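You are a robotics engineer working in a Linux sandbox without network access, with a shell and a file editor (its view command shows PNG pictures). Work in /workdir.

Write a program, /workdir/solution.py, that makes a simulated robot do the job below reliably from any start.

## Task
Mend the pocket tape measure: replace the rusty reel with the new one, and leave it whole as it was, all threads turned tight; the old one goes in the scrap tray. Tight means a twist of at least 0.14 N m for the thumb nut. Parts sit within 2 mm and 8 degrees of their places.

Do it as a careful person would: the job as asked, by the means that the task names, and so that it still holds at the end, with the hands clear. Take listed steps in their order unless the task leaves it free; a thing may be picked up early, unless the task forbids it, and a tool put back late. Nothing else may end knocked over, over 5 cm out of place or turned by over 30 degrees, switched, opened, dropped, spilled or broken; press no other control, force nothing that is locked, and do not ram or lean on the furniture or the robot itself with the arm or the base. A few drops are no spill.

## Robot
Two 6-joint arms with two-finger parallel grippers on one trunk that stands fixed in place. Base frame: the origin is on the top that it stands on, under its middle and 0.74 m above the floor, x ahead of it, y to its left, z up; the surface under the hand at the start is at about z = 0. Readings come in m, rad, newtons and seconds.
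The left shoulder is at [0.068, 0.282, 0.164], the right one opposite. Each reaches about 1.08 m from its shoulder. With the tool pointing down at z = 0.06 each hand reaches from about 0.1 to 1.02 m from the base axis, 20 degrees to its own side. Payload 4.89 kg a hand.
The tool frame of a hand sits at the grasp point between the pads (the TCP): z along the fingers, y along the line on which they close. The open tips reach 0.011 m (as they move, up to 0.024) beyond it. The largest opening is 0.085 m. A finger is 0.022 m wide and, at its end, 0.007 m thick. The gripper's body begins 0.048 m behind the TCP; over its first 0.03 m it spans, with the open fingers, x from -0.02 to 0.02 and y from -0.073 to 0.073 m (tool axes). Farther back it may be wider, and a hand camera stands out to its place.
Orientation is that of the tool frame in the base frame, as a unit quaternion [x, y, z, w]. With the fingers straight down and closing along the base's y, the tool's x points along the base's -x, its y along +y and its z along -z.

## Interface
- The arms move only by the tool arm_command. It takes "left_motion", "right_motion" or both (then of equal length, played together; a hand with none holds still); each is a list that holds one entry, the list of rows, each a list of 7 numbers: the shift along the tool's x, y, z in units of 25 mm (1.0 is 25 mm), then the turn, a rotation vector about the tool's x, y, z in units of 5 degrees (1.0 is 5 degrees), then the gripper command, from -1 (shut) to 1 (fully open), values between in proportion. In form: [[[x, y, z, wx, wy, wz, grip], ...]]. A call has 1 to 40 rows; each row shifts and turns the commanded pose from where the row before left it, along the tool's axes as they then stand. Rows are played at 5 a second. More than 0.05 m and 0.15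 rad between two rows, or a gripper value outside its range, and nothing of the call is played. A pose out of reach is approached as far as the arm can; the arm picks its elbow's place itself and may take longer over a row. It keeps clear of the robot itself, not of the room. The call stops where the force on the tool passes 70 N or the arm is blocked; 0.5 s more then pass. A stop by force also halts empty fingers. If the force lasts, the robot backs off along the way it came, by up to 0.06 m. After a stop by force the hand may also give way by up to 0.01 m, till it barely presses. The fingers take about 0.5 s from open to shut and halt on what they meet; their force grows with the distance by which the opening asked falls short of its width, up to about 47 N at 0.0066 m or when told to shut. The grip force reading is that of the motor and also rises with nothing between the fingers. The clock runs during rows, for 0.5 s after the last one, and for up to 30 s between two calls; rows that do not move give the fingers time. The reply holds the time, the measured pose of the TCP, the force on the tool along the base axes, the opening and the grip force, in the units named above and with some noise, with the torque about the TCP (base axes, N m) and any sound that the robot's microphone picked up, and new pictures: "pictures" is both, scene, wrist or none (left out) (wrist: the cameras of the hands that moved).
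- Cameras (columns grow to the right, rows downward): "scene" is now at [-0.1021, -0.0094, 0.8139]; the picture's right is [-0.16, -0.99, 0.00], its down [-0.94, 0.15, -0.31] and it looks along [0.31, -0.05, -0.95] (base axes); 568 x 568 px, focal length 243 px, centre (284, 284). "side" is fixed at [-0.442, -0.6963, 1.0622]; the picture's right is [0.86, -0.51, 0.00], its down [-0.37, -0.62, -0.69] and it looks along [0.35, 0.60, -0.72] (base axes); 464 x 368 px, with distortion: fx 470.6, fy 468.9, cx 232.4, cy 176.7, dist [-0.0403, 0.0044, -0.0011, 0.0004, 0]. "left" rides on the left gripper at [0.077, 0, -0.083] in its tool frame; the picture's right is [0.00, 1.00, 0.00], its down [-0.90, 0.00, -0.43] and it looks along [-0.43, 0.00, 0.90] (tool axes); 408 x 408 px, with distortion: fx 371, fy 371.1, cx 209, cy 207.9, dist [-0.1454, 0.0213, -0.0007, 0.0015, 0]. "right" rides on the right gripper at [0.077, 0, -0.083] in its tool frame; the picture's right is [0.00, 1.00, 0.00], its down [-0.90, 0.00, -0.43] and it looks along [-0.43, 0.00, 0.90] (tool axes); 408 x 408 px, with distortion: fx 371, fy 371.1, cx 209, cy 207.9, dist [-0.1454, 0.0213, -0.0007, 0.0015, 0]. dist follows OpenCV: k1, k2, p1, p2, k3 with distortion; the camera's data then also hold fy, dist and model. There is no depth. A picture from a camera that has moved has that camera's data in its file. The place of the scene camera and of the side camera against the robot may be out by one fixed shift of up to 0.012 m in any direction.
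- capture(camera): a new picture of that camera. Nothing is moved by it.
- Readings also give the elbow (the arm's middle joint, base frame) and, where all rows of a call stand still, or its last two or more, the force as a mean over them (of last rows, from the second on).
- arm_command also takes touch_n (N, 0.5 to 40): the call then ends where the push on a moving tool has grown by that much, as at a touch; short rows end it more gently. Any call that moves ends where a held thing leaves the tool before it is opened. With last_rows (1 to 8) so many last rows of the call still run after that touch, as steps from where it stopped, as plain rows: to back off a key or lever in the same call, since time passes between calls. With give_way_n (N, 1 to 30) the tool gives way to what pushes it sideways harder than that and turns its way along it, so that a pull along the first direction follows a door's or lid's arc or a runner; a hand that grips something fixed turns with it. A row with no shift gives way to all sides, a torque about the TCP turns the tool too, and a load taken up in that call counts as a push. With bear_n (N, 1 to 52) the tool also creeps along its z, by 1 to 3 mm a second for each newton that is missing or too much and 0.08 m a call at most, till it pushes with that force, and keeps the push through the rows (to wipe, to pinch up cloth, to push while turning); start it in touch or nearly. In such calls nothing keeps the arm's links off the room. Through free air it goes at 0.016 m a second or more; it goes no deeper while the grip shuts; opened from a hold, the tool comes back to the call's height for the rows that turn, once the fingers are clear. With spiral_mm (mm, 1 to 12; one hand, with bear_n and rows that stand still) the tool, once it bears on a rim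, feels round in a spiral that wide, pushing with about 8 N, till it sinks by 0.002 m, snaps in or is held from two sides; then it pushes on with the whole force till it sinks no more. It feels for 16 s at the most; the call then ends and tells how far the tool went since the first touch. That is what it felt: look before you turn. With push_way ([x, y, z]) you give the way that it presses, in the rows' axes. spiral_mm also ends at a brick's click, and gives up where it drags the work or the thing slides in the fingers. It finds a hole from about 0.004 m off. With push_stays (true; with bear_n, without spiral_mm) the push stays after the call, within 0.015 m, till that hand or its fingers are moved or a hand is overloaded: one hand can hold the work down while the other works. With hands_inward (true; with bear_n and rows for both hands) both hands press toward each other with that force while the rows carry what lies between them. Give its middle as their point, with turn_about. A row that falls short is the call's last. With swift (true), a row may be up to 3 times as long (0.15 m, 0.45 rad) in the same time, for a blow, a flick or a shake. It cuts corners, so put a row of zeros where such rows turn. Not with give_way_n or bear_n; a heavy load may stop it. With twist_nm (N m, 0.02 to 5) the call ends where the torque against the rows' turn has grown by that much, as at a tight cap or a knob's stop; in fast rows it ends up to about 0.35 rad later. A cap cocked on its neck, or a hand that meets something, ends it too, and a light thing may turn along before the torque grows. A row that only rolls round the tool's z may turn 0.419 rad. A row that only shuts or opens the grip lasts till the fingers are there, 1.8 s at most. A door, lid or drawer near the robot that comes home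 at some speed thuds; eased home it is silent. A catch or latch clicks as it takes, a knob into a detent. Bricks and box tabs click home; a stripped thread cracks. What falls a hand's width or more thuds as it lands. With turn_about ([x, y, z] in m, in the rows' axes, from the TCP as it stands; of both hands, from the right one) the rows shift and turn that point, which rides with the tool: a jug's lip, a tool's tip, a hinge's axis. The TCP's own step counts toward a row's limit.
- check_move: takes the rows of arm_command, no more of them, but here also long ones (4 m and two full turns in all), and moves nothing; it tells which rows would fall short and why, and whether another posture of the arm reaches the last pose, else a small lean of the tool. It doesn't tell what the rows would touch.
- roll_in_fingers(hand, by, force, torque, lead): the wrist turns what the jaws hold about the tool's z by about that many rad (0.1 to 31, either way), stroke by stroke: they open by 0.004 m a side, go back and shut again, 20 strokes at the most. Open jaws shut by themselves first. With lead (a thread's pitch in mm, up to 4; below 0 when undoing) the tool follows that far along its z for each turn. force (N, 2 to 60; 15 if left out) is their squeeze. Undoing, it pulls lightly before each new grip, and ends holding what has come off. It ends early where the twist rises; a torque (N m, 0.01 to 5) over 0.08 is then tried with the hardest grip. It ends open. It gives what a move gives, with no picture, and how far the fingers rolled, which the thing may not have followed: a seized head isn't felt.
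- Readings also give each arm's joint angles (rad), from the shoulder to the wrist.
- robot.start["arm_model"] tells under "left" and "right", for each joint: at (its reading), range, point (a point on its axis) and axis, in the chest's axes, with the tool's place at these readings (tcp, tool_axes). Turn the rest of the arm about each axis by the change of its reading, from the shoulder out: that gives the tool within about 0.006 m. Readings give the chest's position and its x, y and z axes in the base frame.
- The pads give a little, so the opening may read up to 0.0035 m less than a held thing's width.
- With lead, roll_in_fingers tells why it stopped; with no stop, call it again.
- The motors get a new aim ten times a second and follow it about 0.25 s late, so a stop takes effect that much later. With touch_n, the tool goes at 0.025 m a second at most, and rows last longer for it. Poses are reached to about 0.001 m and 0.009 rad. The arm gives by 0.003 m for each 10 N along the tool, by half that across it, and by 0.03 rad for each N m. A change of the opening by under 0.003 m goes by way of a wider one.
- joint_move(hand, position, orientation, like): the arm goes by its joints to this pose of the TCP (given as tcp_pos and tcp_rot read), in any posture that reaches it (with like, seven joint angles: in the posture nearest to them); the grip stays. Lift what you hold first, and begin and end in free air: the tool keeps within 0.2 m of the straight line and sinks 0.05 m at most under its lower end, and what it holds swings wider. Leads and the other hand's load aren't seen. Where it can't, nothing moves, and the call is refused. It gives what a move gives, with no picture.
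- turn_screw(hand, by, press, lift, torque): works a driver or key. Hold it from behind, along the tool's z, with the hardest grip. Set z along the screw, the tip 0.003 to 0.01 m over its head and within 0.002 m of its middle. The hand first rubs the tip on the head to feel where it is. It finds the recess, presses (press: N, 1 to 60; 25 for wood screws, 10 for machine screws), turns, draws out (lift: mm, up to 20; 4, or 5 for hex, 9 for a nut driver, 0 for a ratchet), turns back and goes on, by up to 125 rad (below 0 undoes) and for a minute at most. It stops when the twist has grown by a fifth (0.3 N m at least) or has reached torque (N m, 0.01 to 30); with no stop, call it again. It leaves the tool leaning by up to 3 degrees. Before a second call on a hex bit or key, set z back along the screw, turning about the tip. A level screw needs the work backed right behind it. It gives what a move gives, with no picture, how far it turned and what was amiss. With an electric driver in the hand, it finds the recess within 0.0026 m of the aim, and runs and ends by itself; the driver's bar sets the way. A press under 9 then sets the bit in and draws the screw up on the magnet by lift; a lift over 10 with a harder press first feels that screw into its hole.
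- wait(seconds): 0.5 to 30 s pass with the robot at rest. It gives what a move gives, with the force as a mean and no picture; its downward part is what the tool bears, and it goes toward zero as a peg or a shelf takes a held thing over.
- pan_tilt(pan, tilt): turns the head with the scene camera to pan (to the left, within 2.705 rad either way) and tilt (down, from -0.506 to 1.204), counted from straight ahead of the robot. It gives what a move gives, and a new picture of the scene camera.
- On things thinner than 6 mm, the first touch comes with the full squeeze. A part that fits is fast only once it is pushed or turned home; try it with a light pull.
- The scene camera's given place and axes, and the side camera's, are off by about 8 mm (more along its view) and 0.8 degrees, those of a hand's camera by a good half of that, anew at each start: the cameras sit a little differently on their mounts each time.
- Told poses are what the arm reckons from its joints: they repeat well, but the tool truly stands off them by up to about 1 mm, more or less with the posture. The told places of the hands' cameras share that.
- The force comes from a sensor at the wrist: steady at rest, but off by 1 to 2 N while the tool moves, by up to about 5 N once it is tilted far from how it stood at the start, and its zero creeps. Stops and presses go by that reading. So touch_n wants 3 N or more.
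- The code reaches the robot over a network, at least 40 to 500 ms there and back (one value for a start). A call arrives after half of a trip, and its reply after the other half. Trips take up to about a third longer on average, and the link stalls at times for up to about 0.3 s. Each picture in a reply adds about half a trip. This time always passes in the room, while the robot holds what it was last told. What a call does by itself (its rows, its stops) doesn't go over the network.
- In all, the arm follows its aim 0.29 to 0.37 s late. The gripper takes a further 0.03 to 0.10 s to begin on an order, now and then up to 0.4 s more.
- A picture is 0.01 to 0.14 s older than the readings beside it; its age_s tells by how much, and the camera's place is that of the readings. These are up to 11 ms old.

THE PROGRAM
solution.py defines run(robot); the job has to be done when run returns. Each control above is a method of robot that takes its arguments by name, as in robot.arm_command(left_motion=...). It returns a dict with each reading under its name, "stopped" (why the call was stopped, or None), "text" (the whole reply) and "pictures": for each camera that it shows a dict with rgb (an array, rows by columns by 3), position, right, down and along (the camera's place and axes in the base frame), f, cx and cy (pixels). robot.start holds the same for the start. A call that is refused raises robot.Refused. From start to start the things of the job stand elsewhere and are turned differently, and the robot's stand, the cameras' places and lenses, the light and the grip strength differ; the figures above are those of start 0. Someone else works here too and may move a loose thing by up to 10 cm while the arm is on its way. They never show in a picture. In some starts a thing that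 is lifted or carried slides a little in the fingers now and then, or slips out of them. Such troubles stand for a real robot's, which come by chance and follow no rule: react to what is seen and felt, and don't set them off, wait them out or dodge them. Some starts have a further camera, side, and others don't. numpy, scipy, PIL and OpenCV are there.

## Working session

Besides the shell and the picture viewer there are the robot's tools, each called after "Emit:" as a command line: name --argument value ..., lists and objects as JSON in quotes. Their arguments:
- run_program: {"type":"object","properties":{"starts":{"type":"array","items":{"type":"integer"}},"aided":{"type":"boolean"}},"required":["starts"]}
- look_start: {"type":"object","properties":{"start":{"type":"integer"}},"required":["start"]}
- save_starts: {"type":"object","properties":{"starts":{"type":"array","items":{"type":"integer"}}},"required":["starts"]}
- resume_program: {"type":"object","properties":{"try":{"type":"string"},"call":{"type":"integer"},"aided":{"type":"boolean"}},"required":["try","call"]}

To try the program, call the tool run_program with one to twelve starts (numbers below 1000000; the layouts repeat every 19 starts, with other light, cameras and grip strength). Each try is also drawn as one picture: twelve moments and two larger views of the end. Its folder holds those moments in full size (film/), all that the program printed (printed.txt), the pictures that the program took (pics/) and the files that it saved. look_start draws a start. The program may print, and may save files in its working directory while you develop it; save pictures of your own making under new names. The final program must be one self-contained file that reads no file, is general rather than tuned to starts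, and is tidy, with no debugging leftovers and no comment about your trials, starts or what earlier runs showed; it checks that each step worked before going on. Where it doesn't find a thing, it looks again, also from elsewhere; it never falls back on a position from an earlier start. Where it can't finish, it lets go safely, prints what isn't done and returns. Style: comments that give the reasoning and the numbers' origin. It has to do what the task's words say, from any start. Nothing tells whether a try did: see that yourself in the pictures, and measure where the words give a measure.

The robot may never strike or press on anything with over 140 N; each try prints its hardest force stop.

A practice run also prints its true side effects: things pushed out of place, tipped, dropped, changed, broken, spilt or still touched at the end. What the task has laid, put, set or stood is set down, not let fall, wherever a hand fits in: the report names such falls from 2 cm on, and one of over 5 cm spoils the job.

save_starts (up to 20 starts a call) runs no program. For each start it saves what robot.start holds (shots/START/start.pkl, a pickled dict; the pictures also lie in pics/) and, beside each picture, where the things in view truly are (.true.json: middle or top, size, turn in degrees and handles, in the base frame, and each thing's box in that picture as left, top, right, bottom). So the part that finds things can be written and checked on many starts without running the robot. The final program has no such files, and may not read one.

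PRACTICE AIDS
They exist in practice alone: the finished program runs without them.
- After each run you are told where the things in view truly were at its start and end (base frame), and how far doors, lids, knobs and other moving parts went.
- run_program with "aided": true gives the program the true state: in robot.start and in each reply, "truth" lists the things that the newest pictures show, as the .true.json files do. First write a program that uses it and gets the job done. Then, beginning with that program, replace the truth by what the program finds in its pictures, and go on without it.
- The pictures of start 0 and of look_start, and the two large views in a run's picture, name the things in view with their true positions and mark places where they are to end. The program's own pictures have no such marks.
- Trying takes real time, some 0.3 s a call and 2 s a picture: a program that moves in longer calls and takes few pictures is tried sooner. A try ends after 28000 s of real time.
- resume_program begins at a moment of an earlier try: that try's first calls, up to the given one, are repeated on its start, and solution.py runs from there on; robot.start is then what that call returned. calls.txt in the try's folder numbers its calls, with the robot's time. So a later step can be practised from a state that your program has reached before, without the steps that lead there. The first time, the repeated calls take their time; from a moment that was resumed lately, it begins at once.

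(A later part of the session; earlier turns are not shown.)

```bash
cd /workdir; cat src/d_job.py
```

```text
# --------------------------------------------------------------------------------------
# Handling the parts.
# --------------------------------------------------------------------------------------

@dataclass
class Grip:
    """How a part is held from above."""
    height: float       # of the TCP over the part's foot
    width: float        # what the opening then reads
    opening: float      # to pass over it
    turns: np.ndarray   # tool yaws against the part's that suit, the best first
    radius: float       # of the part with all that stands out


ANY_TURN = rad(np.arange(0.0, 360, 15))
# The fingertips stay 4 mm over the nut's foot.
NUT_GRIP = Grip(0.0285, 0.0192, 0.034, ANY_TURN, 0.012)
# Pairs of facets face each other at these yaws.
COVER_GRIP = Grip(0.024, 0.0575, 0.074, rad([-50, -30, 130, 150, -10, 170]), 0.043)
# The fingertips stay over the case's lip, and these yaws keep them off the tail.
REEL_GRIP = Grip(0.0338, 0.0445, 0.062, rad([-50, -35, -65, -20, -80, 130, 145, 115, 160, 100]), 0.048)
BY_NUT = Grip(NUT_SEAT + NUT_GRIP.height, 0.0192, 0.034, ANY_TURN, 0.048)
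BY_POST = Grip(0.052, 0.005, 0.025, ANY_TURN, 0.048)

LOOK_OPENING = 0.074        # the fingers are out of the camera's way
CAMERA_OUT, CAMERA_UP = 0.077, 0.083
CARRY = 0.04                # a carried part's foot: just over the post, so a slip is a short fall
STAND_BACK = 0.05           # from this far behind its goal the camera sees past what is carried
# Where the right hand surveys from, as (x, y, yaw); the left hand mirrors it.
SURVEY = [(0.2, -0.2, -90), (0.22, 0.08, -90), (0.22, 0.2, 0), (0.22, -0.12, 0)]


class Part:
    def __init__(self, name, looks, grip=None):
        self.name, self.looks, self.grip = name, looks, grip
        self.look = looks[0]
        self.place = None       # where it was last seen or put
        self.apart = False      # it lies by itself, not on the case
        self.blocked = []       # tool yaws at which the fingers did not get down to it


def distance(a, b):
    return float(np.linalg.norm(np.subtract(a[:2], b[:2])))


def longest_run(yaws, clear):
    runs = [run for run in np.split(np.arange(len(yaws)), np.flatnonzero(np.diff(clear.astype(int))) + 1)
            if clear[run[0]]]
    return yaws[max(runs, key=len)] if runs else yaws[:0]


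def stand_back(state):
    return pose(state[:3] - STAND_BACK * unit(state[3]), state[2] + CARRY, *state[3:])


class Bench:
    """The table with its loose things, and one hand at a time that looks at them and moves them."""

    def __init__(self, robot):
        self.hands = make_hands(robot)
        self.hand = self.hands[1]
        self.case = Part("tape measure", [CLOSED_CASE], BY_NUT)
        self.nut = Part("thumb nut", [NUT], NUT_GRIP)
        self.cover = Part("cover", [COVER], COVER_GRIP)
        self.rusty = Part("rusty reel", [RUSTY_REEL], REEL_GRIP)
        self.new = Part("new reel", [NEW_REEL], REEL_GRIP)
        self.tray = Part("scrap tray", [SCRAP_TRAY])
        self.case.apart = self.new.apart = True
        self.table = ground((0.15, 0), 0.4, 0.005)
        self.bare = None        # where the table was seen bare
        self.view = None        # the last close view
        self.held, self.held_at = None, None

    def use(self, hand):
        if hand is not self.hand:
            self.hand.park()
            self.hand = hand
            hand.to_gate()

    def others(self, part):
        return [other for other in (self.case, self.nut, self.cover, self.rusty, self.new)
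                if other is not part and other.apart and other.place is not None]

    # ---- looking
    def hide_leaflet(self, view):
        leaflet = self.hand.leaflet
        if leaflet is not None and view.tcp[2] > 0.15:
            corners = leaflet_corners(leaflet)
            origin, axes = view.frame()
            if ((corners - origin) @ axes[:, 2]).min() > 0.01:
                view.hide(corners)
        return view

    def survey(self):
        """Views of all the table from high up; they also tell where the leaflet stands and what is bare."""
        hand, views = self.hand, []
        hand.opening = FULL_OPENING
        if hand.state[2] < TRAVEL_Z - 0.01:
            hand.to_gate()
        for x, y, yaw in SURVEY:
            xy = (x, -hand.side * y)
            yaws = hand.yaws(xy, rad(1))
            hand.travel(pose(xy, TRAVEL_Z, yaws[abs(wrap(yaws + hand.side * rad(yaw))).argmin()]), TRAVEL_Z)
            views.append(View(hand))
        if hand.leaflet is None:
            hand.leaflet = hand.other.leaflet = find_leaflet(views)
        views = [self.hide_leaflet(view) for view in views]
        self.bare = np.max([view.sample("bare", self.table) for view in views], 0)
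        return views

    def viewpoints(self, xy, lowest):
        """The lowest states from which the camera has a free view of xy, all at one height and slant."""
        hand = self.hand
        for z in [z for z in (HOVER_Z, 0.11, 0.15, 0.21, 0.27, TRAVEL_Z) if z >= lowest]:
            best = []
            for slant in rad([28, 15, 38]):
                ahead = CAMERA_OUT - (z + CAMERA_UP - 0.015) * np.tan(slant)
                states = np.array([pose(xy[:2] - ahead * unit(yaw)[:2], z, yaw) for yaw in hand.yaws(xy, rad(10))])
                eyes = states[:, :3] + CAMERA_OUT * unit(states[:, 3]) + CAMERA_UP * UP
                sight = np.linspace(eyes, np.tile([*xy[:2], 0.015], (len(eyes), 1)), 16)[:12]
                free = np.min([segment_distance(sight, np.array(a), np.array(b)).min(0) - r for a, b, r in MAST], 0)
                states = states[(hand.clearance(states, LOOK_OPENING) > 0.004) & (free > 0.012)]
                best = states if len(states) > len(best) + 6 or not len(best) else best
            if len(best) >= 4:
                return best
        raise Trouble(f"the {hand.name} hand has no view of {np.round(xy[:2], 2)}")

    def look(self, xy, lowest=HOVER_Z, turn=0.0):
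        """A view of xy, from about the present yaw or from one that differs by turn."""
        hand, states = self.hand, self.viewpoints(xy, lowest)
        hand.opening = LOOK_OPENING
        hand.travel(states[abs(abs(states[:, 3] - hand.state[3]) - turn).argmin()])
        return self.hide_leaflet(View(hand))

    def rough(self, views, part, centre, half, wrong=()):
        """(score, look, place) for each way in which the part may show, the likeliest first."""
        taken = [other.place for other in self.others(part)] + list(wrong) if part.grip else []
        found = [(look, *detect(views, look, 0.0, centre, half, taken)) for look in part.looks]
        return sorted(((score, look, place) for look, place, score in found if score > 0.2), key=lambda f: -f[0])

    def calibrate(self, view, look, place):
        """Walk the camera round a part to learn how the camera sits, if that promises to tell much more
        than is known: a large part and a wide arc tell most. Says whether it did."""
        hand, views = self.hand, [view]
        states = self.viewpoints(place, HOVER_Z)
        worth = look.radius * min(np.ptp(states[:, 3]), rad(200))
        if worth < 1.25 * hand.calibration:
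            return False
        states = states[np.linspace(0.1 * len(states), 0.9 * len(states) - 1, 4).astype(int)]
        for state in states if abs(states[0, 3] - hand.state[3]) < abs(states[-1, 3] - hand.state[3]) else states[::-1]:
            hand.travel(state)
            views.append(View(hand))
        views.append(self.look(place, states[0, 2] + 0.06, rad(60)))
        found = [detect([view], look, place[Z], place, 0.03) for view in views]
        if (np.median([score for _, score in found]) > 0.3
                and calibrate(views, look, np.median([place for place, _ in found], 0))):
            hand.calibration = worth
        return True

    def close_look(self, part, turn):
        """Measure the part near where it is thought to be, following it if it lies off to a side."""
        walked = False
        for _ in range(4):
            view = self.view = self.look(part.place, turn=turn)
            found = self.rough([view], part, part.place, 0.14)
            if not found:
                return False
            for _, look, place in found:
                place[Z] = 0.0 if part is self.case else floor_under([view], look, place)
            if not walked and distance(found[0][2], part.place) < 0.03 and self.calibrate(view, *found[0][1:]):
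                if not self.hand.calibration:
                    return False
                walked, turn = True, 0.0
                continue
            fits = [(*measure([view], look, detect([view], look, place[Z], place, 0.02)[0]), look, score)
                    for score, look, place in found]
            place, agree, look, score = max(fits, key=lambda f: f[1] + 0.3 * f[3])
            if agree < 0.4:
                place = found[0][2]
            moved = distance(place, part.place)
            if agree < 0.4 and moved < 0.025:
                return False
            part.place, turn = place, 0.0
            if moved < 0.025:
                part.look = look
                return True
        return False

    def locate(self, part):
        """Find a part exactly. Where it is not where it was, search ever wider, with both hands."""
        last, wrong = part.place, []
        for search in ("close", "close", "near", "near", "survey", "again", "other hand", "again"):
            if search == "other hand":
                self.use(self.hand.other)
                wrong = []
            if search == "near" and last is not None:
                found = self.rough([self.look(last, 0.21, rad(100))], part, last, 0.19, wrong)
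            elif search in ("survey", "other hand", "again"):
                views = views if search == "again" else self.survey()
                found = self.rough(views, part, (0.12, 0), 0.42, wrong)
            else:
                found = [(1, None, last)] if last is not None else []
            if found:
                part.place = found[0][2]
                if self.close_look(part, rad(70) if wrong else 0.0):
                    return
                wrong.append(found[0][2] if search != "close" else np.full(2, np.inf))
        part.place = last
        raise Trouble(f"the {part.name} was not found")

    def locate_tray(self):
        """The tray is too large for a close view, and a few mm are of no matter."""
        for search in ("near", "near", "survey", "other hand"):
            if search == "other hand":
                self.use(self.hand.other)
            if search == "near" and self.tray.place is not None:
                found = self.rough([self.look(self.tray.place, 0.21)], self.tray, self.tray.place, 0.19)
            else:
                found = self.rough(self.survey(), self.tray, (0.12, 0), 0.42)
            if found:
                settled = self.tray.place is not None and distance(found[0][2], self.tray.place) < 0.03
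                self.tray.place = found[0][2]
                if settled or search != "near":
                    return
        raise Trouble("the scrap tray was not found")

    # ---- choosing
    def room(self, hand, xy):
        """The share of all yaws at which the hand can work at xy and look at it past a load."""
        states = np.array([pose(xy, COVER_GRIP.height, yaw) for yaw in hand.yaws(xy, rad(20))])
        behind = hand.clearance([stand_back(state) for state in states], 0.06, hand.other.park_state())
        return float(((hand.column_clearance(states, LOOK_OPENING) > 0.002) & (behind > 0.002)).mean())

    def suits(self, part, spot):
        return True

    def free_spot(self, part, near, hands):
        """A bare spot, clear of the other parts, that is close to near and roomy for all these hands."""
        radius = max(part.grip.radius + 0.008, 0.03)
        free = cv2.filter2D(self.bare, -1, ring_kernel(0, radius, 0.005), borderType=cv2.BORDER_CONSTANT) > 0.95
        spots = self.table[::3, ::3][free[::3, ::3]]
        for other in self.others(part) + [self.tray] * (self.tray.place is not None):
            apart = radius + (other.grip.radius + 0.015 if other.grip else 0.09)
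            spots = spots[np.linalg.norm(spots[:, :2] - other.place[:2], axis=1) > apart]
        best = (-np.inf, None)
        for spot in sorted(spots, key=lambda spot: distance(spot, near)):
            cost = 2 * distance(spot, near)
            if 0.85 - cost <= best[0]:
                break
            room = min(self.room(hand, spot) for hand in hands)
            if room > 0.2 and min(room, 0.85) - cost > best[0] and self.suits(part, spot):
                best = (min(room, 0.85) - cost, spot)
        if best[1] is None:
            raise Trouble(f"no free spot for the {part.name}")
        return best[1]

    def grip_states(self, hand, grip, place, turns, lean):
        """The states that hold a part at place, and the clearance of each."""
        yaws = hand.in_range(turns, place)
        reach = tip_reach(grip.width)
        # A leaning hand keeps its fingertips where they were, and a little higher for their lower corner.
        tip = place[:3] + (grip.height - reach + 0.005 * abs(np.sin(lean))) * UP
        states = np.array([pose(tip, tip[2], yaw, lean) for yaw in yaws])
        states[:, :3] -= reach * tool_axes(states)[..., 2]
        return states, hand.column_clearance(states, grip.opening)

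    def way(self, hand, part, goal, lean=0.0):
        """The best pair of states to take a part and to put it at goal (x, y, z and perhaps yaw), or None."""
        grip, free_yaw = part.grip, len(goal) == 3
        takes, take_room = self.grip_states(hand, grip, part.place, part.place[YAW] + grip.turns, lean)
        puts, put_room = self.grip_states(hand, grip, goal, ANY_TURN if free_yaw else goal[YAW] + grip.turns, lean)
        if part is not self.case:
            behind = [stand_back(state) for state in puts]
            put_room = np.minimum(put_room, hand.clearance(behind, grip.width, hand.other.park_state()))
        take_room -= 0.003 * len(part.blocked)
        for yaw in part.blocked:
            take_room[abs(wrap(takes[:, 3] - yaw)) < 0.2] = -1
        room = np.minimum(take_room[:, None], put_room)
        if not free_yaw:
            room[~np.eye(len(room), dtype=bool)] = -1
        rank = 0 if grip.turns is ANY_TURN else np.arange(len(takes))[:, None]
        turning = abs(takes[:, 3:4] - puts[:, 3]) + abs(takes[:, 3:4] - hand.state[3])
        merit = np.where(room > 0, np.minimum(room, 0.015) - 0.001 * rank - 0.0004 * turning, -np.inf)
        take, put = np.unravel_index(merit.argmax(), merit.shape)
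        return (takes[take], puts[put]) if room[take, put] > 0 else None

    # ---- taking and putting
    def held_place(self, tcp=None, yaw=None):
        """Where the held part is, by the measured pose or for a given one."""
        tcp = self.hand.position if tcp is None else tcp
        yaw = self.hand.unwrapped_yaw(self.hand.axes) if yaw is None else yaw
< truncated lines 292-552 >
        self.inspect()
        along = (way * (self.case.place[YAW] - before) + rad(20)) % (2 * np.pi) - rad(20)
        self.turns_out += way * (angle - along) / (2 * np.pi)
        return angle - along, along

    def turn_case(self, angle):
        """With no press on it the case follows the nut."""
        low, high = self.sweep()
        angle = np.clip(angle, low - high, high - low)
        self.grip_nut(np.clip(self.hand.state[3], max(low, low - angle), min(high, high - angle)))
        self.hand.run(self.hand.roll(angle, 0.2))
        self.release_nut()

    def touch_nut(self):
        """The height at which shut fingers touch the top of the nut."""
        hand = self.hand
        hand.rise(HOVER_Z)
        hand.opening = 0
        hand.travel(pose(self.case.place, HOVER_Z, np.clip(hand.state[3], *self.sweep())))
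        seated = NUT_SEAT + NUT_HEIGHT + tip_reach(0)
        touched = hand.feel_down(seated + 0.008, seated - 0.004)
        height = hand.position[2]
        hand.rise(HOVER_Z)
        if not touched:
            raise Trouble("the nut was not felt")
        return height

    def unscrew(self):
        hand, nut = self.hand, self.nut
        if self.nut_top is None:
            self.nut_top = self.touch_nut()
        while self.turns_out < THREAD_TURNS + 0.6:
            if self.stroke(1)[0] < rad(30):
                raise Trouble("the nut does not come loose")
            if not self.nut_on:
                return
        nut.place = self.seat(nut)
        self.take(nut, pose(nut.place, LOOSE_NUT + NUT_GRIP.height, hand.state[3]))
        # A short lift shows whether the case still hangs on the nut.
        hand.rise(hand.state[2] + 0.006, 0.003)
        view = View(hand)
        heights = [measure([view], CLOSED_CASE, self.case.place * [1, 1, 0, 1, 1, 1] + [0, 0, z, 0, 0, 0])[1]
                   for z in (0, 0.006)]
        if heights[1] > heights[0]:
            hand.feel_down(hand.state[2], hand.state[2] - 0.009)
            self.let_go()
            self.turns_out = 0.0
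            raise Trouble("the nut was not off yet")
        self.case.looks = [CLOSED_CASE, RUSTY_IN_CASE, EMPTY_CASE, NEW_IN_CASE]
        self.lift()
        self.lay_aside(self.case.place)

    def screw_home(self):
        """Run the nut down until the case turns along with it, and check that it is as low as it was."""
        while self.turns_out > -3:
            went, along = self.stroke(-1)
            if not self.nut_on:
                return
            if went < rad(30) or along > rad(45) and self.turns_out < 1:
                break
        self.turns_out = 0.0
        self.jammed = self.touch_nut() > self.nut_top + 0.0013
        if self.jammed:
            raise Trouble("the nut does not go down")
        self.shut = True

    def stance(self, place, margin=0.002):
        """The best way for both hands to meet at the case, or None. The case can be turned to suit it."""
        toward, sides = (grid.ravel() for grid in np.meshgrid(rad(np.arange(0.0, 360, 7.5)), [1, -1]))
        # The fingertips are wide enough for a corner that is 9 degrees off.
        turns = (place[YAW] + CORNER - toward) % (2 * np.pi)
        turns[abs(wrap(turns)) < rad(9)] = 0
        pins = np.array([pose(place[:3] + PIN_RADIUS * unit(angle), NUT_SEAT, angle + side * np.pi / 2, 0, side * PIN_BANK)
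                         for angle, side in zip(toward, sides)])
        axes = tool_axes(pins)
        pins[:, :3] -= tip_reach(0) * axes[..., 2] + FINGER_THICKNESS * sides[:, None] * axes[..., 1]
        wrists = pins[:, :3] - WRIST_TO_TCP * axes[..., 2]
        stances = []
        for turner in [hand for hand in self.hands if self.room(hand, place) > 0.4]:
            holder = turner.other
            pins[:, 3] = holder.in_range(pins[:, 3], wrists)
            ready = np.array([pose(wrist, HOVER_Z, yaw) for wrist, yaw in zip(wrists, pins[:, 3])])
            work = np.array([pose(place, BY_NUT.height, yaw) for yaw in turner.in_range(toward + np.pi, place)])
            room = [FAR_X - wrists[:, 0]]
            room += [holder.clearance(states, 0, work, True) for states in np.linspace(pins, ready, 4)[:3]]
            room += [holder.clearance(raised(ready, by), 0, work) for by in np.linspace(0, TRAVEL_Z - HOVER_Z, 4)]
            for swing in (-0.55 * SWING, 0.55 * SWING):
                swung = work + [0, 0, 0, swing, 0, 0]
                room += [turner.clearance(swung, BY_NUT.opening, pins, True), turner.column_clearance(swung, BY_NUT.opening)]
            room = np.min(room, 0)
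            # 25 mm of room are plenty; what spares a turn of the case or a change of hands is worth some of it.
            merit = np.minimum(room, 0.025) - 0.005 * (turns > 0) - 0.0003 * turns - 0.01 * (turner is not self.hand)
            for tried in self.tried:
                merit -= 0.025 * (tried.turner is turner) * (abs(wrap(toward - tried.toward)) < rad(25))
            stances += [Stance(turner, work[k, 3], toward[k], turns[k], pins[k].copy(), ready[k], room[k], merit[k])
                        for k in np.flatnonzero(room > margin)]
        return max(stances, key=lambda stance: stance.merit, default=None)

    def suits(self, part, spot):
        return part is not self.case or self.stance(np.r_[spot, 0], 0.01) is not None

    def tighten(self, stance):
        hand, holder = self.hand, self.hand.other
        if stance.turner is not hand:
            return self.use(stance.turner)
        if stance.turn:
            return self.turn_case(-stance.turn)     # clockwise, which cannot loosen the nut
        self.tried.append(stance)
        self.grip_nut(stance.yaw + SWING / 2)
        holder.opening = 0
        try:
            holder.travel(pose(stance.ready, TRAVEL_Z, stance.ready[3]), TRAVEL_Z)
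            holder.travel(stance.ready)
            self.pin_case(holder, stance.pin)
            self.tight = self.wrench(stance.yaw)
        finally:
            hand.fingers(0.025)
            if abs(holder.state[5]) > 0.03:
                holder.rise(stance.pin[2] + 0.008, 0.005)
                holder.run(holder.line(stance.ready, 0.02))
                holder.trust_readings(1)
            holder.travel(pose(holder.state, max(TRAVEL_Z, holder.state[2]), holder.state[3]))
            holder.park()
            self.release_nut()
        if not self.tight:
            raise Trouble("the nut did not get tight")

    def pin_case(self, holder, pin):
        over = raised(pin, 0.008)
        stopped = holder.run(holder.line(0.85 * over + 0.15 * holder.state, 0.02) + holder.still(2))
        stopped = stopped or holder.run(holder.line(over, 0.004) + holder.still(2), touch_n=6)
        if stopped or np.linalg.norm(holder.position - over[:3]) > 0.003:
            raise Trouble(f"the {holder.name} hand did not get to the cover")
        zero = holder.push      # the reading is off by some N at this bank
        touched = holder.run(holder.line(raised(pin, -0.006), 0.0012) + holder.still(), touch_n=4)
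        if not touched or abs(holder.position[2] - pin[2]) > 0.003:
            raise Trouble(f"the {holder.name} hand did not meet the cover")
        for _ in range(3):
            holder.run(holder.line(raised(holder.state, GIVE * (holder.push - zero - PIN_FORCE)), 0.002) + holder.still())
        if abs(holder.position[2] - pin[2]) > 0.005 or holder.push - zero < 0.7 * PIN_FORCE:
            raise Trouble(f"the {holder.name} hand slid off the cover")

    def wrench(self, yaw):
        """Turn in small steps, with no press that would add friction, until the nut is tight.

        The nut may catch early and then go on, so the first stroke is always made in full. A weak grip
        may never reach the firm twist; then the nut has to bear the tight one in three strokes.
        """
        hand, pinned, peaks = self.hand, self.hand.other.push, []
        while len(peaks) < 12 and sum(peak > TIGHT for peak in peaks) < 3:
            hand.fingers(0.025)
            hand.run(hand.roll(yaw + SWING / 2 - hand.state[3]))
            zero = hand.twist_at_rest(3)
            hand.fingers(0)
            peaks.append(0.0)
            for _ in range(10):
                if hand.run(hand.roll(-SWING / 10)) or hand.other.push < 0.4 * pinned or not hand.holding:
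                    return False
                if hand.reading("moment")[2] - zero > TIGHT:
                    peaks[-1] = max(peaks[-1], hand.twist_at_rest() - zero)
                if peaks[-1] > FIRM and len(peaks) > 1:
                    return True
        return peaks[-1] > TIGHT

    # ---- the other parts
    def take_cover_off(self):
        self.cover.place, self.cover.apart = self.seat(self.cover), False
        self.move_aside(self.cover, self.case.place, refresh=self.inspect)

    def tray_goal(self):
        return np.r_[self.tray.place[:2], TRAY_FLOOR]

    def scrap(self):
        rusty = self.rusty
        rusty.apart = self.case.look is not RUSTY_IN_CASE
        if rusty.apart:
            self.locate(rusty)
            self.scrapped = share([self.view], "red", around(RUSTY_REEL, rusty.place)) > 0.5
            if self.scrapped:
                return
        self.locate_tray()
        if rusty.apart:
            put = self.fetch(rusty, self.tray_goal())
        else:
            rusty.place = self.seat(rusty)
            if not self.way(self.hand, rusty, self.tray_goal()) and self.way(self.hand.other, rusty, self.tray_goal()):
                self.use(self.hand.other)
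            self.inspect(rusty)
            way = self.way(self.hand, rusty, self.tray_goal())
            if not way:
                return self.move_aside(rusty, self.tray.place, self.hands, self.inspect)
            self.take(rusty, way[0])
            self.lift()
            put = way[1]
        # With its tail the reel's middle lies off its axis.
        goal = self.tray_goal() - spin(put[3] + self.held_at[YAW]) @ [0.007, -0.005, 0]
        state = self.state_for(goal, put)
        view, _ = self.view_past_load(state)
        if share([view], "red", disc(self.tray.place, 0, 0.05, TRAY_FLOOR)) < 0.85:
            raise Trouble("the scrap tray is no longer there")
        self.set_down(state)
        rusty.apart = True
        self.locate(rusty)
        self.scrapped = share([self.view], "red", around(RUSTY_REEL, rusty.place)) > 0.5

    def fit_part(self, part):
        """Bring a part over the post and lower it to its seat."""
        part.apart = True
        size = 3 if part is self.nut else 6
        put = self.fetch(part, self.seat(part)[:size])
        hand = self.hand
        view, firm = self.view_past_load(self.state_for(self.seat(part)[:size], put))
        if not firm:
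            raise Trouble(f"the {part.name} slid in the fingers")
        place, agree = fit([view], self.case.look, self.case.place, (X, Y, YAW), (10, 6, 3, 2))
        if agree < 0.4 or distance(place, self.case.place) > 0.006:
            raise Trouble("the case is no longer there")
        self.case.place = place
        seat = self.seat(part)[:size]
        state = self.state_for(seat, put)
        self.carry(pose(state, stand_back(state)[2] - seat[Z], state[3]))
        self.lower_to_seat(state, state[2] + POST_TOP + 0.002 - seat[Z])
        part.apart = False
        if part is self.nut:
            self.turns_out = THREAD_TURNS
        self.let_go()

    def lower_to_seat(self, state, over_post):
        """The cover has 0.3 mm of play on the lip, less than the arm has in its joints. A part that rests
        too high is wiggled under a press too light to drag the case, until it drops in."""
        hand, part = self.hand, self.held
        hand.run(hand.line(pose(state, over_post, state[3]), 0.004) + hand.still())
        touched = hand.feel_down(over_post, state[2] - 0.004)
        for radius in (0.0015, 0.002, 0.0025, 0):
            gap = hand.position[2] - state[2]
            if not hand.holding:
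                raise Trouble(f"the {part.name} slipped out")
            if not touched or gap < -0.002:
                raise Trouble(f"the {part.name} did not meet its seat")
            if gap < 0.001:
                return
            if radius:
                hand.run(hand.still(2) + hand.wiggle(radius), bear_n=3)
        raise Trouble(f"the {part.name} stuck {1000 * gap:.0f} mm over its seat")

    def put_back(self):
        """Lay the tape measure as it lay: tightening has turned it, and it may have been moved for room."""
        case = self.case
        miss = wrap(self.home[YAW] - case.place[YAW])
        if not self.shifted or distance(self.home, case.place) < 0.01:
            self.finished = abs(miss) < rad(8)
            if not self.finished:
                self.turn_case(miss)
            return
        for hand in (self.hand, self.hand.other):
            for part_of_turn in (1, 0.5, 0):
                goal = np.r_[self.home[:3], case.place[YAW] + part_of_turn * miss, 0, 0]
                way = self.way(hand, case, goal)
                if way and hand is not self.hand:
                    return self.use(hand)
                if way:
                    self.take(case, way[0])
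                    self.lift()
                    return self.set_down(self.state_for(goal, way[1]))
        raise Trouble("neither hand can put the tape measure back")

    # ---- the whole
    def make_safe(self):
        """Put down what is held and get the hand clear of the table."""
        hand = self.hand
        hand.unload()
        if self.held and hand.holding:
            self.lift()
            if hand.holding:
                return self.lay_aside(self.case.place)
        if self.held:
            self.held.place, self.held.apart = self.held_place(), True
        self.held, hand.load = None, 0.0
        if hand.opening == 0:
            hand.fingers(min(hand.width + 0.015, FULL_OPENING))
        hand.rise(HOVER_Z)

    def withdraw(self):
        try:
            self.make_safe()
        except Trouble:
            self.hand.feel_down(self.hand.state[2], tip_reach(0))
            self.let_go()
        try:
            self.hand.to_gate()
        except Trouble as trouble:
            print("Trouble:", trouble)

    def not_done(self):
        return [text for done, text in (
            (self.scrapped, "the rusty reel is not in the scrap tray"), (self.renewed, "the new reel is not in"),
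            (self.shut, "the tape measure is not screwed shut"), (self.tight, "the nut is not tight"),
            (self.finished, "the tape measure may not lie as it lay")) if not done]


def run(robot):
    job, troubles = Job(robot), 0
    for _ in range(80):
        try:
            job.make_safe()
            job.step()
            troubles = 0
        except Trouble as trouble:
            print("Trouble:", trouble)
            troubles += 1
        if job.finished or troubles >= 8:
            break
    job.withdraw()
    print("Not done: " + "; ".join(job.not_done()) if job.not_done() else "The tape measure is mended.")
```

```bash
cd /workdir; sed -n 286,556p src/d_job.py
```

```text
    # ---- taking and putting
    def held_place(self, tcp=None, yaw=None):
        """Where the held part is, by the measured pose or for a given one."""
        tcp = self.hand.position if tcp is None else tcp
        yaw = self.hand.unwrapped_yaw(self.hand.axes) if yaw is None else yaw
        return np.r_[tcp + spin(yaw) @ self.held_at[:3], yaw + self.held_at[YAW], 0, 0]

    def note_held(self, place):
        yaw = self.hand.unwrapped_yaw(self.hand.axes)
        self.held_at = np.r_[spin(-yaw) @ (place[:3] - self.hand.position), wrap(place[YAW] - yaw)]

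    def take(self, part, state):
        """Close the fingers on a part, and see how it sits in them while its height is still known."""
        hand, grip = self.hand, part.grip
        hand.opening = grip.opening
        hand.travel(pose(state, max(state[2] + 0.02, HOVER_Z), *state[3:]))
        stopped = hand.run(hand.line(state, 0.004) + hand.still(), touch_n=5)
        if stopped or np.linalg.norm(hand.position - state[:3]) > 0.002:
            part.blocked.append(state[3])
            raise Trouble(f"the fingers did not get down to the {part.name}")
        hand.fingers(0)
        if abs(hand.width - grip.width) > 0.004:
            raise Trouble(f"the grip on the {part.name} failed")
        place, agree = fit([View(hand)], part.look, part.place, (X, Y, YAW), (12, 6, 3, 2))
        self.held, hand.load, part.blocked = part, grip.radius, []
        self.note_held(place if agree > 0.3 else part.place)

    def lift(self, foot=CARRY):
        """Straight up and slowly, as the part may have to slide off the post."""
        self.hand.rise(foot - self.held_at[Z], 0.006)
        if not self.hand.holding:
            raise Trouble(f"the {self.held.name} slipped out")

    def state_for(self, goal, put):
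        """The state near put that brings the held part, as it sits in the fingers, to goal."""
        yaw = put[3] if len(goal) == 3 else put[3] + wrap(goal[YAW] - self.held_at[YAW] - put[3])
        return np.r_[goal[:3] - spin(yaw) @ self.held_at[:3], yaw, put[4:]]

    def carry(self, state):
        self.hand.travel(state, state[2])

    def view_past_load(self, state):
        """Look at the goal from behind it, and check that the load still sits as it was taken."""
        part = self.held
        self.carry(stand_back(state))
        view, expected = View(self.hand), self.held_place()
        place, agree = fit([view], part.look, expected, (X, Y, YAW), (10, 6, 3, 2))
        firm = agree > 0.25 and distance(place, expected) < 0.001
        if firm:
            self.note_held(place)
        outline = np.c_[SHELL, np.zeros(len(SHELL))] if part is self.cover else circle(part.grip.width / 2 + 0.002)[0]
        if part.grip is REEL_GRIP:
            outline = np.r_[outline, [[0.039, -0.02, 0], [0.039, -0.031, 0]]]
        view.hide(to_base(at_heights(1.04 * outline, -0.002, part.look.top + 0.001), place))
        return view, firm

    def let_go(self):
        hand, part = self.hand, self.held
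        hand.unload()
        part.place = self.held_place()
        hand.fingers(part.grip.opening)
        self.held, hand.load = None, 0.0
        hand.rise(HOVER_Z)

    def set_down(self, state, above=CARRY):
        """Lower the load until it rests, so that it does not fall; a part that slid rests sooner."""
        hand = self.hand
        self.carry(raised(state, above))
        touched = hand.feel_down(state[2] + 0.006, state[2] - 0.005)
        if not hand.holding:
            raise Trouble(f"the {self.held.name} slipped out")
        if not touched or hand.position[2] > state[2] + 0.009:
            raise Trouble(f"the {self.held.name} did not come to rest where it should")
        self.let_go()

    def lay_aside(self, near, hands=None):
        """Put the load on a free spot, after a look that it is still free."""
        hand, part = self.hand, self.held
        for _ in range(4):
            spot = self.free_spot(part, near, hands or [hand])
            puts, room = self.grip_states(hand, part.grip, spot, ANY_TURN, hand.state[4])
            room = np.minimum(room, hand.clearance([stand_back(state) for state in puts]))
            state = self.state_for(spot, puts[(np.minimum(room, 0.01) - 0.001 * abs(puts[:, 3] - hand.state[3])).argmax()])
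            view, _ = self.view_past_load(state)
            if share([view], "bare", disc(spot, 0, part.grip.radius + 0.005)) > 0.85:
                part.apart = True
                return self.set_down(state)
            self.bare[np.linalg.norm(self.table - spot, axis=-1) < 0.03] = 0
        raise Trouble(f"no free spot for the {part.name}")

    def move_aside(self, part, near, hands=None, refresh=None):
        """Move a part to a free spot with whichever hand can take it, leaning if it must."""
        for lean in rad([0, 15, -15, 28, -28]):
            for hand in (self.hand, self.hand.other):
                if self.way(hand, part, self.free_spot(part, near, hands or [hand]), lean):
                    if hand is not self.hand:
                        self.use(hand)
                        (refresh or self.locate)(part)
                    way = self.way(self.hand, part, self.free_spot(part, near, hands or [self.hand]), lean)
                    if way:
                        self.take(part, way[0])
                        self.lift()
                        return self.lay_aside(near, hands)
        raise Trouble(f"neither hand can take the {part.name}")

    def fetch(self, part, goal):
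        """Take a loose part so that it can be put at goal, handing it on by the table if need be."""
        for _ in range(4):
            self.locate(part)
            way = self.way(self.hand, part, goal)
            if way:
                self.take(part, way[0])
                self.lift()
                return way[1]
            if self.way(self.hand.other, part, goal):
                self.use(self.hand.other)
            else:
                self.move_aside(part, self.case.place, self.hands)
        raise Trouble(f"the {part.name} cannot be brought where it belongs")


# --------------------------------------------------------------------------------------
# The job. The case is light and loose. While the nut runs free, the hand that turns it also presses
# it on the table, whose friction holds about 0.007 N m for each newton. That cannot tighten it, for
# the nut slides in the pads from 13 N on; so for the last part the other hand pins the case.
# --------------------------------------------------------------------------------------

RUN_PRESS = 10                          # holds against the free thread, which takes 0.03 N m
THREAD_TURNS, LOOSE_NUT = 6.1, 0.031    # the nut is off after that many turns, and then rests at this height
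TIGHT = 0.14 + 0.06                     # what the task asks, and twice the error of the torque reading
FIRM = 0.3                              # a little under the twist at which the pads ride over the nut's corners
# The holder's shut fingers come from the side and set their lower edge on the cover's square corner,
# the only spot that is far enough from the nut. Banked by 50 degrees, its upper knuckle clears the
# other gripper by 2 cm and its lower one a tray's rim by 1 cm. 30 N hold over 0.3 N m.
CORNER, PIN_RADIUS, PIN_BANK, PIN_FORCE = rad(-43), 0.034, rad(50), 30
SWING = rad(45)                         # of the hand beside the holder: one flat of the eight-sided nut
FINGER_THICKNESS = 0.007


@dataclass
class Stance:
    """How both hands stand to tighten the nut."""
    turner: Hand
    yaw: float          # of the turner, in the middle of its swing
    toward: float       # the direction from the nut to the holder
    turn: float         # how far the case must first be turned clockwise to bring its corner there
    pin: np.ndarray     # the holder's state at the touch
    ready: np.ndarray   # its upright state, with the wrist in the same place, from which it swings in
    room: float
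    merit: float


class Job(Bench):
    def __init__(self, robot):
        super().__init__(robot)
        self.home = None            # where the tape measure lay
        self.nut_top = None         # TCP height at which shut fingers touched the seated nut
        self.turns_out = 0.0
        self.tried = []             # stances that did not work
        self.nut_on = True
        self.scrapped = self.renewed = self.jammed = self.shut = self.tight = self.shifted = self.finished = False

    def begin(self):
        for hand in self.hands:
            hand.rise(TRAVEL_Z + 0.02, 0.045)
        self.hand.other.park()
        views = self.survey()
        for part in (self.new, self.case, self.tray):
            found = self.rough(views, part, (0.12, 0), 0.42)
            part.place = found[0][2] if found else None

    def inspect(self, part=None):
        """See where the case is and what is on it; a part named is on it and gets its place from it."""
        self.locate(self.case)
        self.nut_on = self.case.look is CLOSED_CASE and nut_shows(self.view, self.case.place)
        self.case.grip = BY_NUT if self.nut_on else BY_POST
        self.renewed |= self.case.look is NEW_IN_CASE
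        if self.home is None:
            self.home = self.case.place.copy()
        if part:
            part.place = self.seat(part)

    def seat(self, part):
        foot = {self.nut: LOOSE_NUT, self.cover: CASE_RIM}.get(part, CASE_FLOOR)
        return self.case.place + [0, 0, foot, 0, 0, 0]

    def step(self):
        """Look at the case, and do what its state calls for next."""
        if self.bare is None:
            self.begin()
        if self.case.place is not None and self.home is None:
            self.use(self.roomier_hand())
        self.inspect()
        look, place = self.case.look, self.case.place
        self.shut &= self.nut_on
        if self.tight:
            self.put_back()
        elif self.shut and self.stance(place):
            self.tighten(self.stance(place))
        elif self.room(self.roomier_hand(), place) < 0.55 or self.nut_on and not self.stance(place):
            self.shifted = True
            self.move_aside(self.case, place, refresh=lambda _: self.inspect())
        elif self.nut_on and self.room(self.hand, self.case.place) < 0.55:
            self.use(self.hand.other)
        elif self.nut_on:
            self.screw_home() if self.renewed and not self.jammed else self.unscrew()
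        elif look is CLOSED_CASE:
            self.fit_part(self.nut) if self.renewed and not self.jammed else self.take_cover_off()
        elif look is NEW_IN_CASE:
            self.jammed = False
            self.fit_part(self.cover)
        elif look is RUSTY_IN_CASE or not self.scrapped:
            self.scrap()
        else:
            self.fit_part(self.new)

    def roomier_hand(self):
        return max((self.hand, self.hand.other),
                   key=lambda hand: min(self.room(hand, self.case.place), 0.7) + 0.05 * (hand is self.hand))

    # ---- the nut
    def sweep(self):
        """The lowest and highest yaw between which the hand can turn on the nut."""
        yaws = self.hand.yaws(self.case.place)
        states = [pose(self.case.place, BY_NUT.height - 0.005, yaw) for yaw in yaws]
        yaws = longest_run(yaws, self.hand.column_clearance(states, BY_NUT.opening) > 0.002)
        if len(yaws) < 20:
            raise Trouble("no room to turn the nut")
        return yaws[0], yaws[-1]

    def grip_nut(self, yaw):
        hand = self.hand
        state = pose(self.case.place, BY_NUT.height + 0.0005, yaw)
        hand.opening = BY_NUT.opening
        above = pose(state, HOVER_Z, hand.state[3])
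        if hand.state[2] < HOVER_Z + 0.005 and distance(hand.state, state) < 0.004:
            hand.run(hand.line(above) + hand.roll(yaw - above[3]))
        else:
            hand.travel(pose(state, HOVER_Z, yaw))
        if hand.run(hand.line(state, 0.004) + hand.still(), touch_n=5):
            raise Trouble("the fingers did not get down to the nut")
        hand.fingers(0)
        if abs(hand.width - BY_NUT.width) > 0.003:
            raise Trouble("the grip on the nut failed")

    def release_nut(self):
        """A press leaves the true aim unknown by some mm; in free air the measured pose tells it again."""
        hand = self.hand
        hand.unload()
        hand.fingers(BY_NUT.opening)
        hand.rise(HOVER_Z)
        hand.trust_readings(1)

    def stroke(self, way):
        """One stroke on the nut, off (1) or on (-1). Returns how far it went on its thread, and how far
        the case turned along instead."""
        hand, before = self.hand, self.case.place[YAW]
        low, high = self.sweep()
        # Strokes that are no multiple of a half turn centre the nut from ever other sides.
        angle = max(angle for angle in rad([90, 135, 225, 270, 315]) if angle <= high - low)
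        self.grip_nut(low if way > 0 else high)
        # The still rows give the press time to build up.
        stopped = hand.run(hand.still(4) + hand.roll(way * angle), bear_n=RUN_PRESS)
        if stopped:
            raise Trouble(f"turning the nut was stopped ({stopped})")
        self.release_nut()
        self.inspect()
        along = (way * (self.case.place[YAW] - before) + rad(20)) % (2 * np.pi) - rad(20)
        self.turns_out += way * (angle - along) / (2 * np.pi)
        return angle - along, along
```

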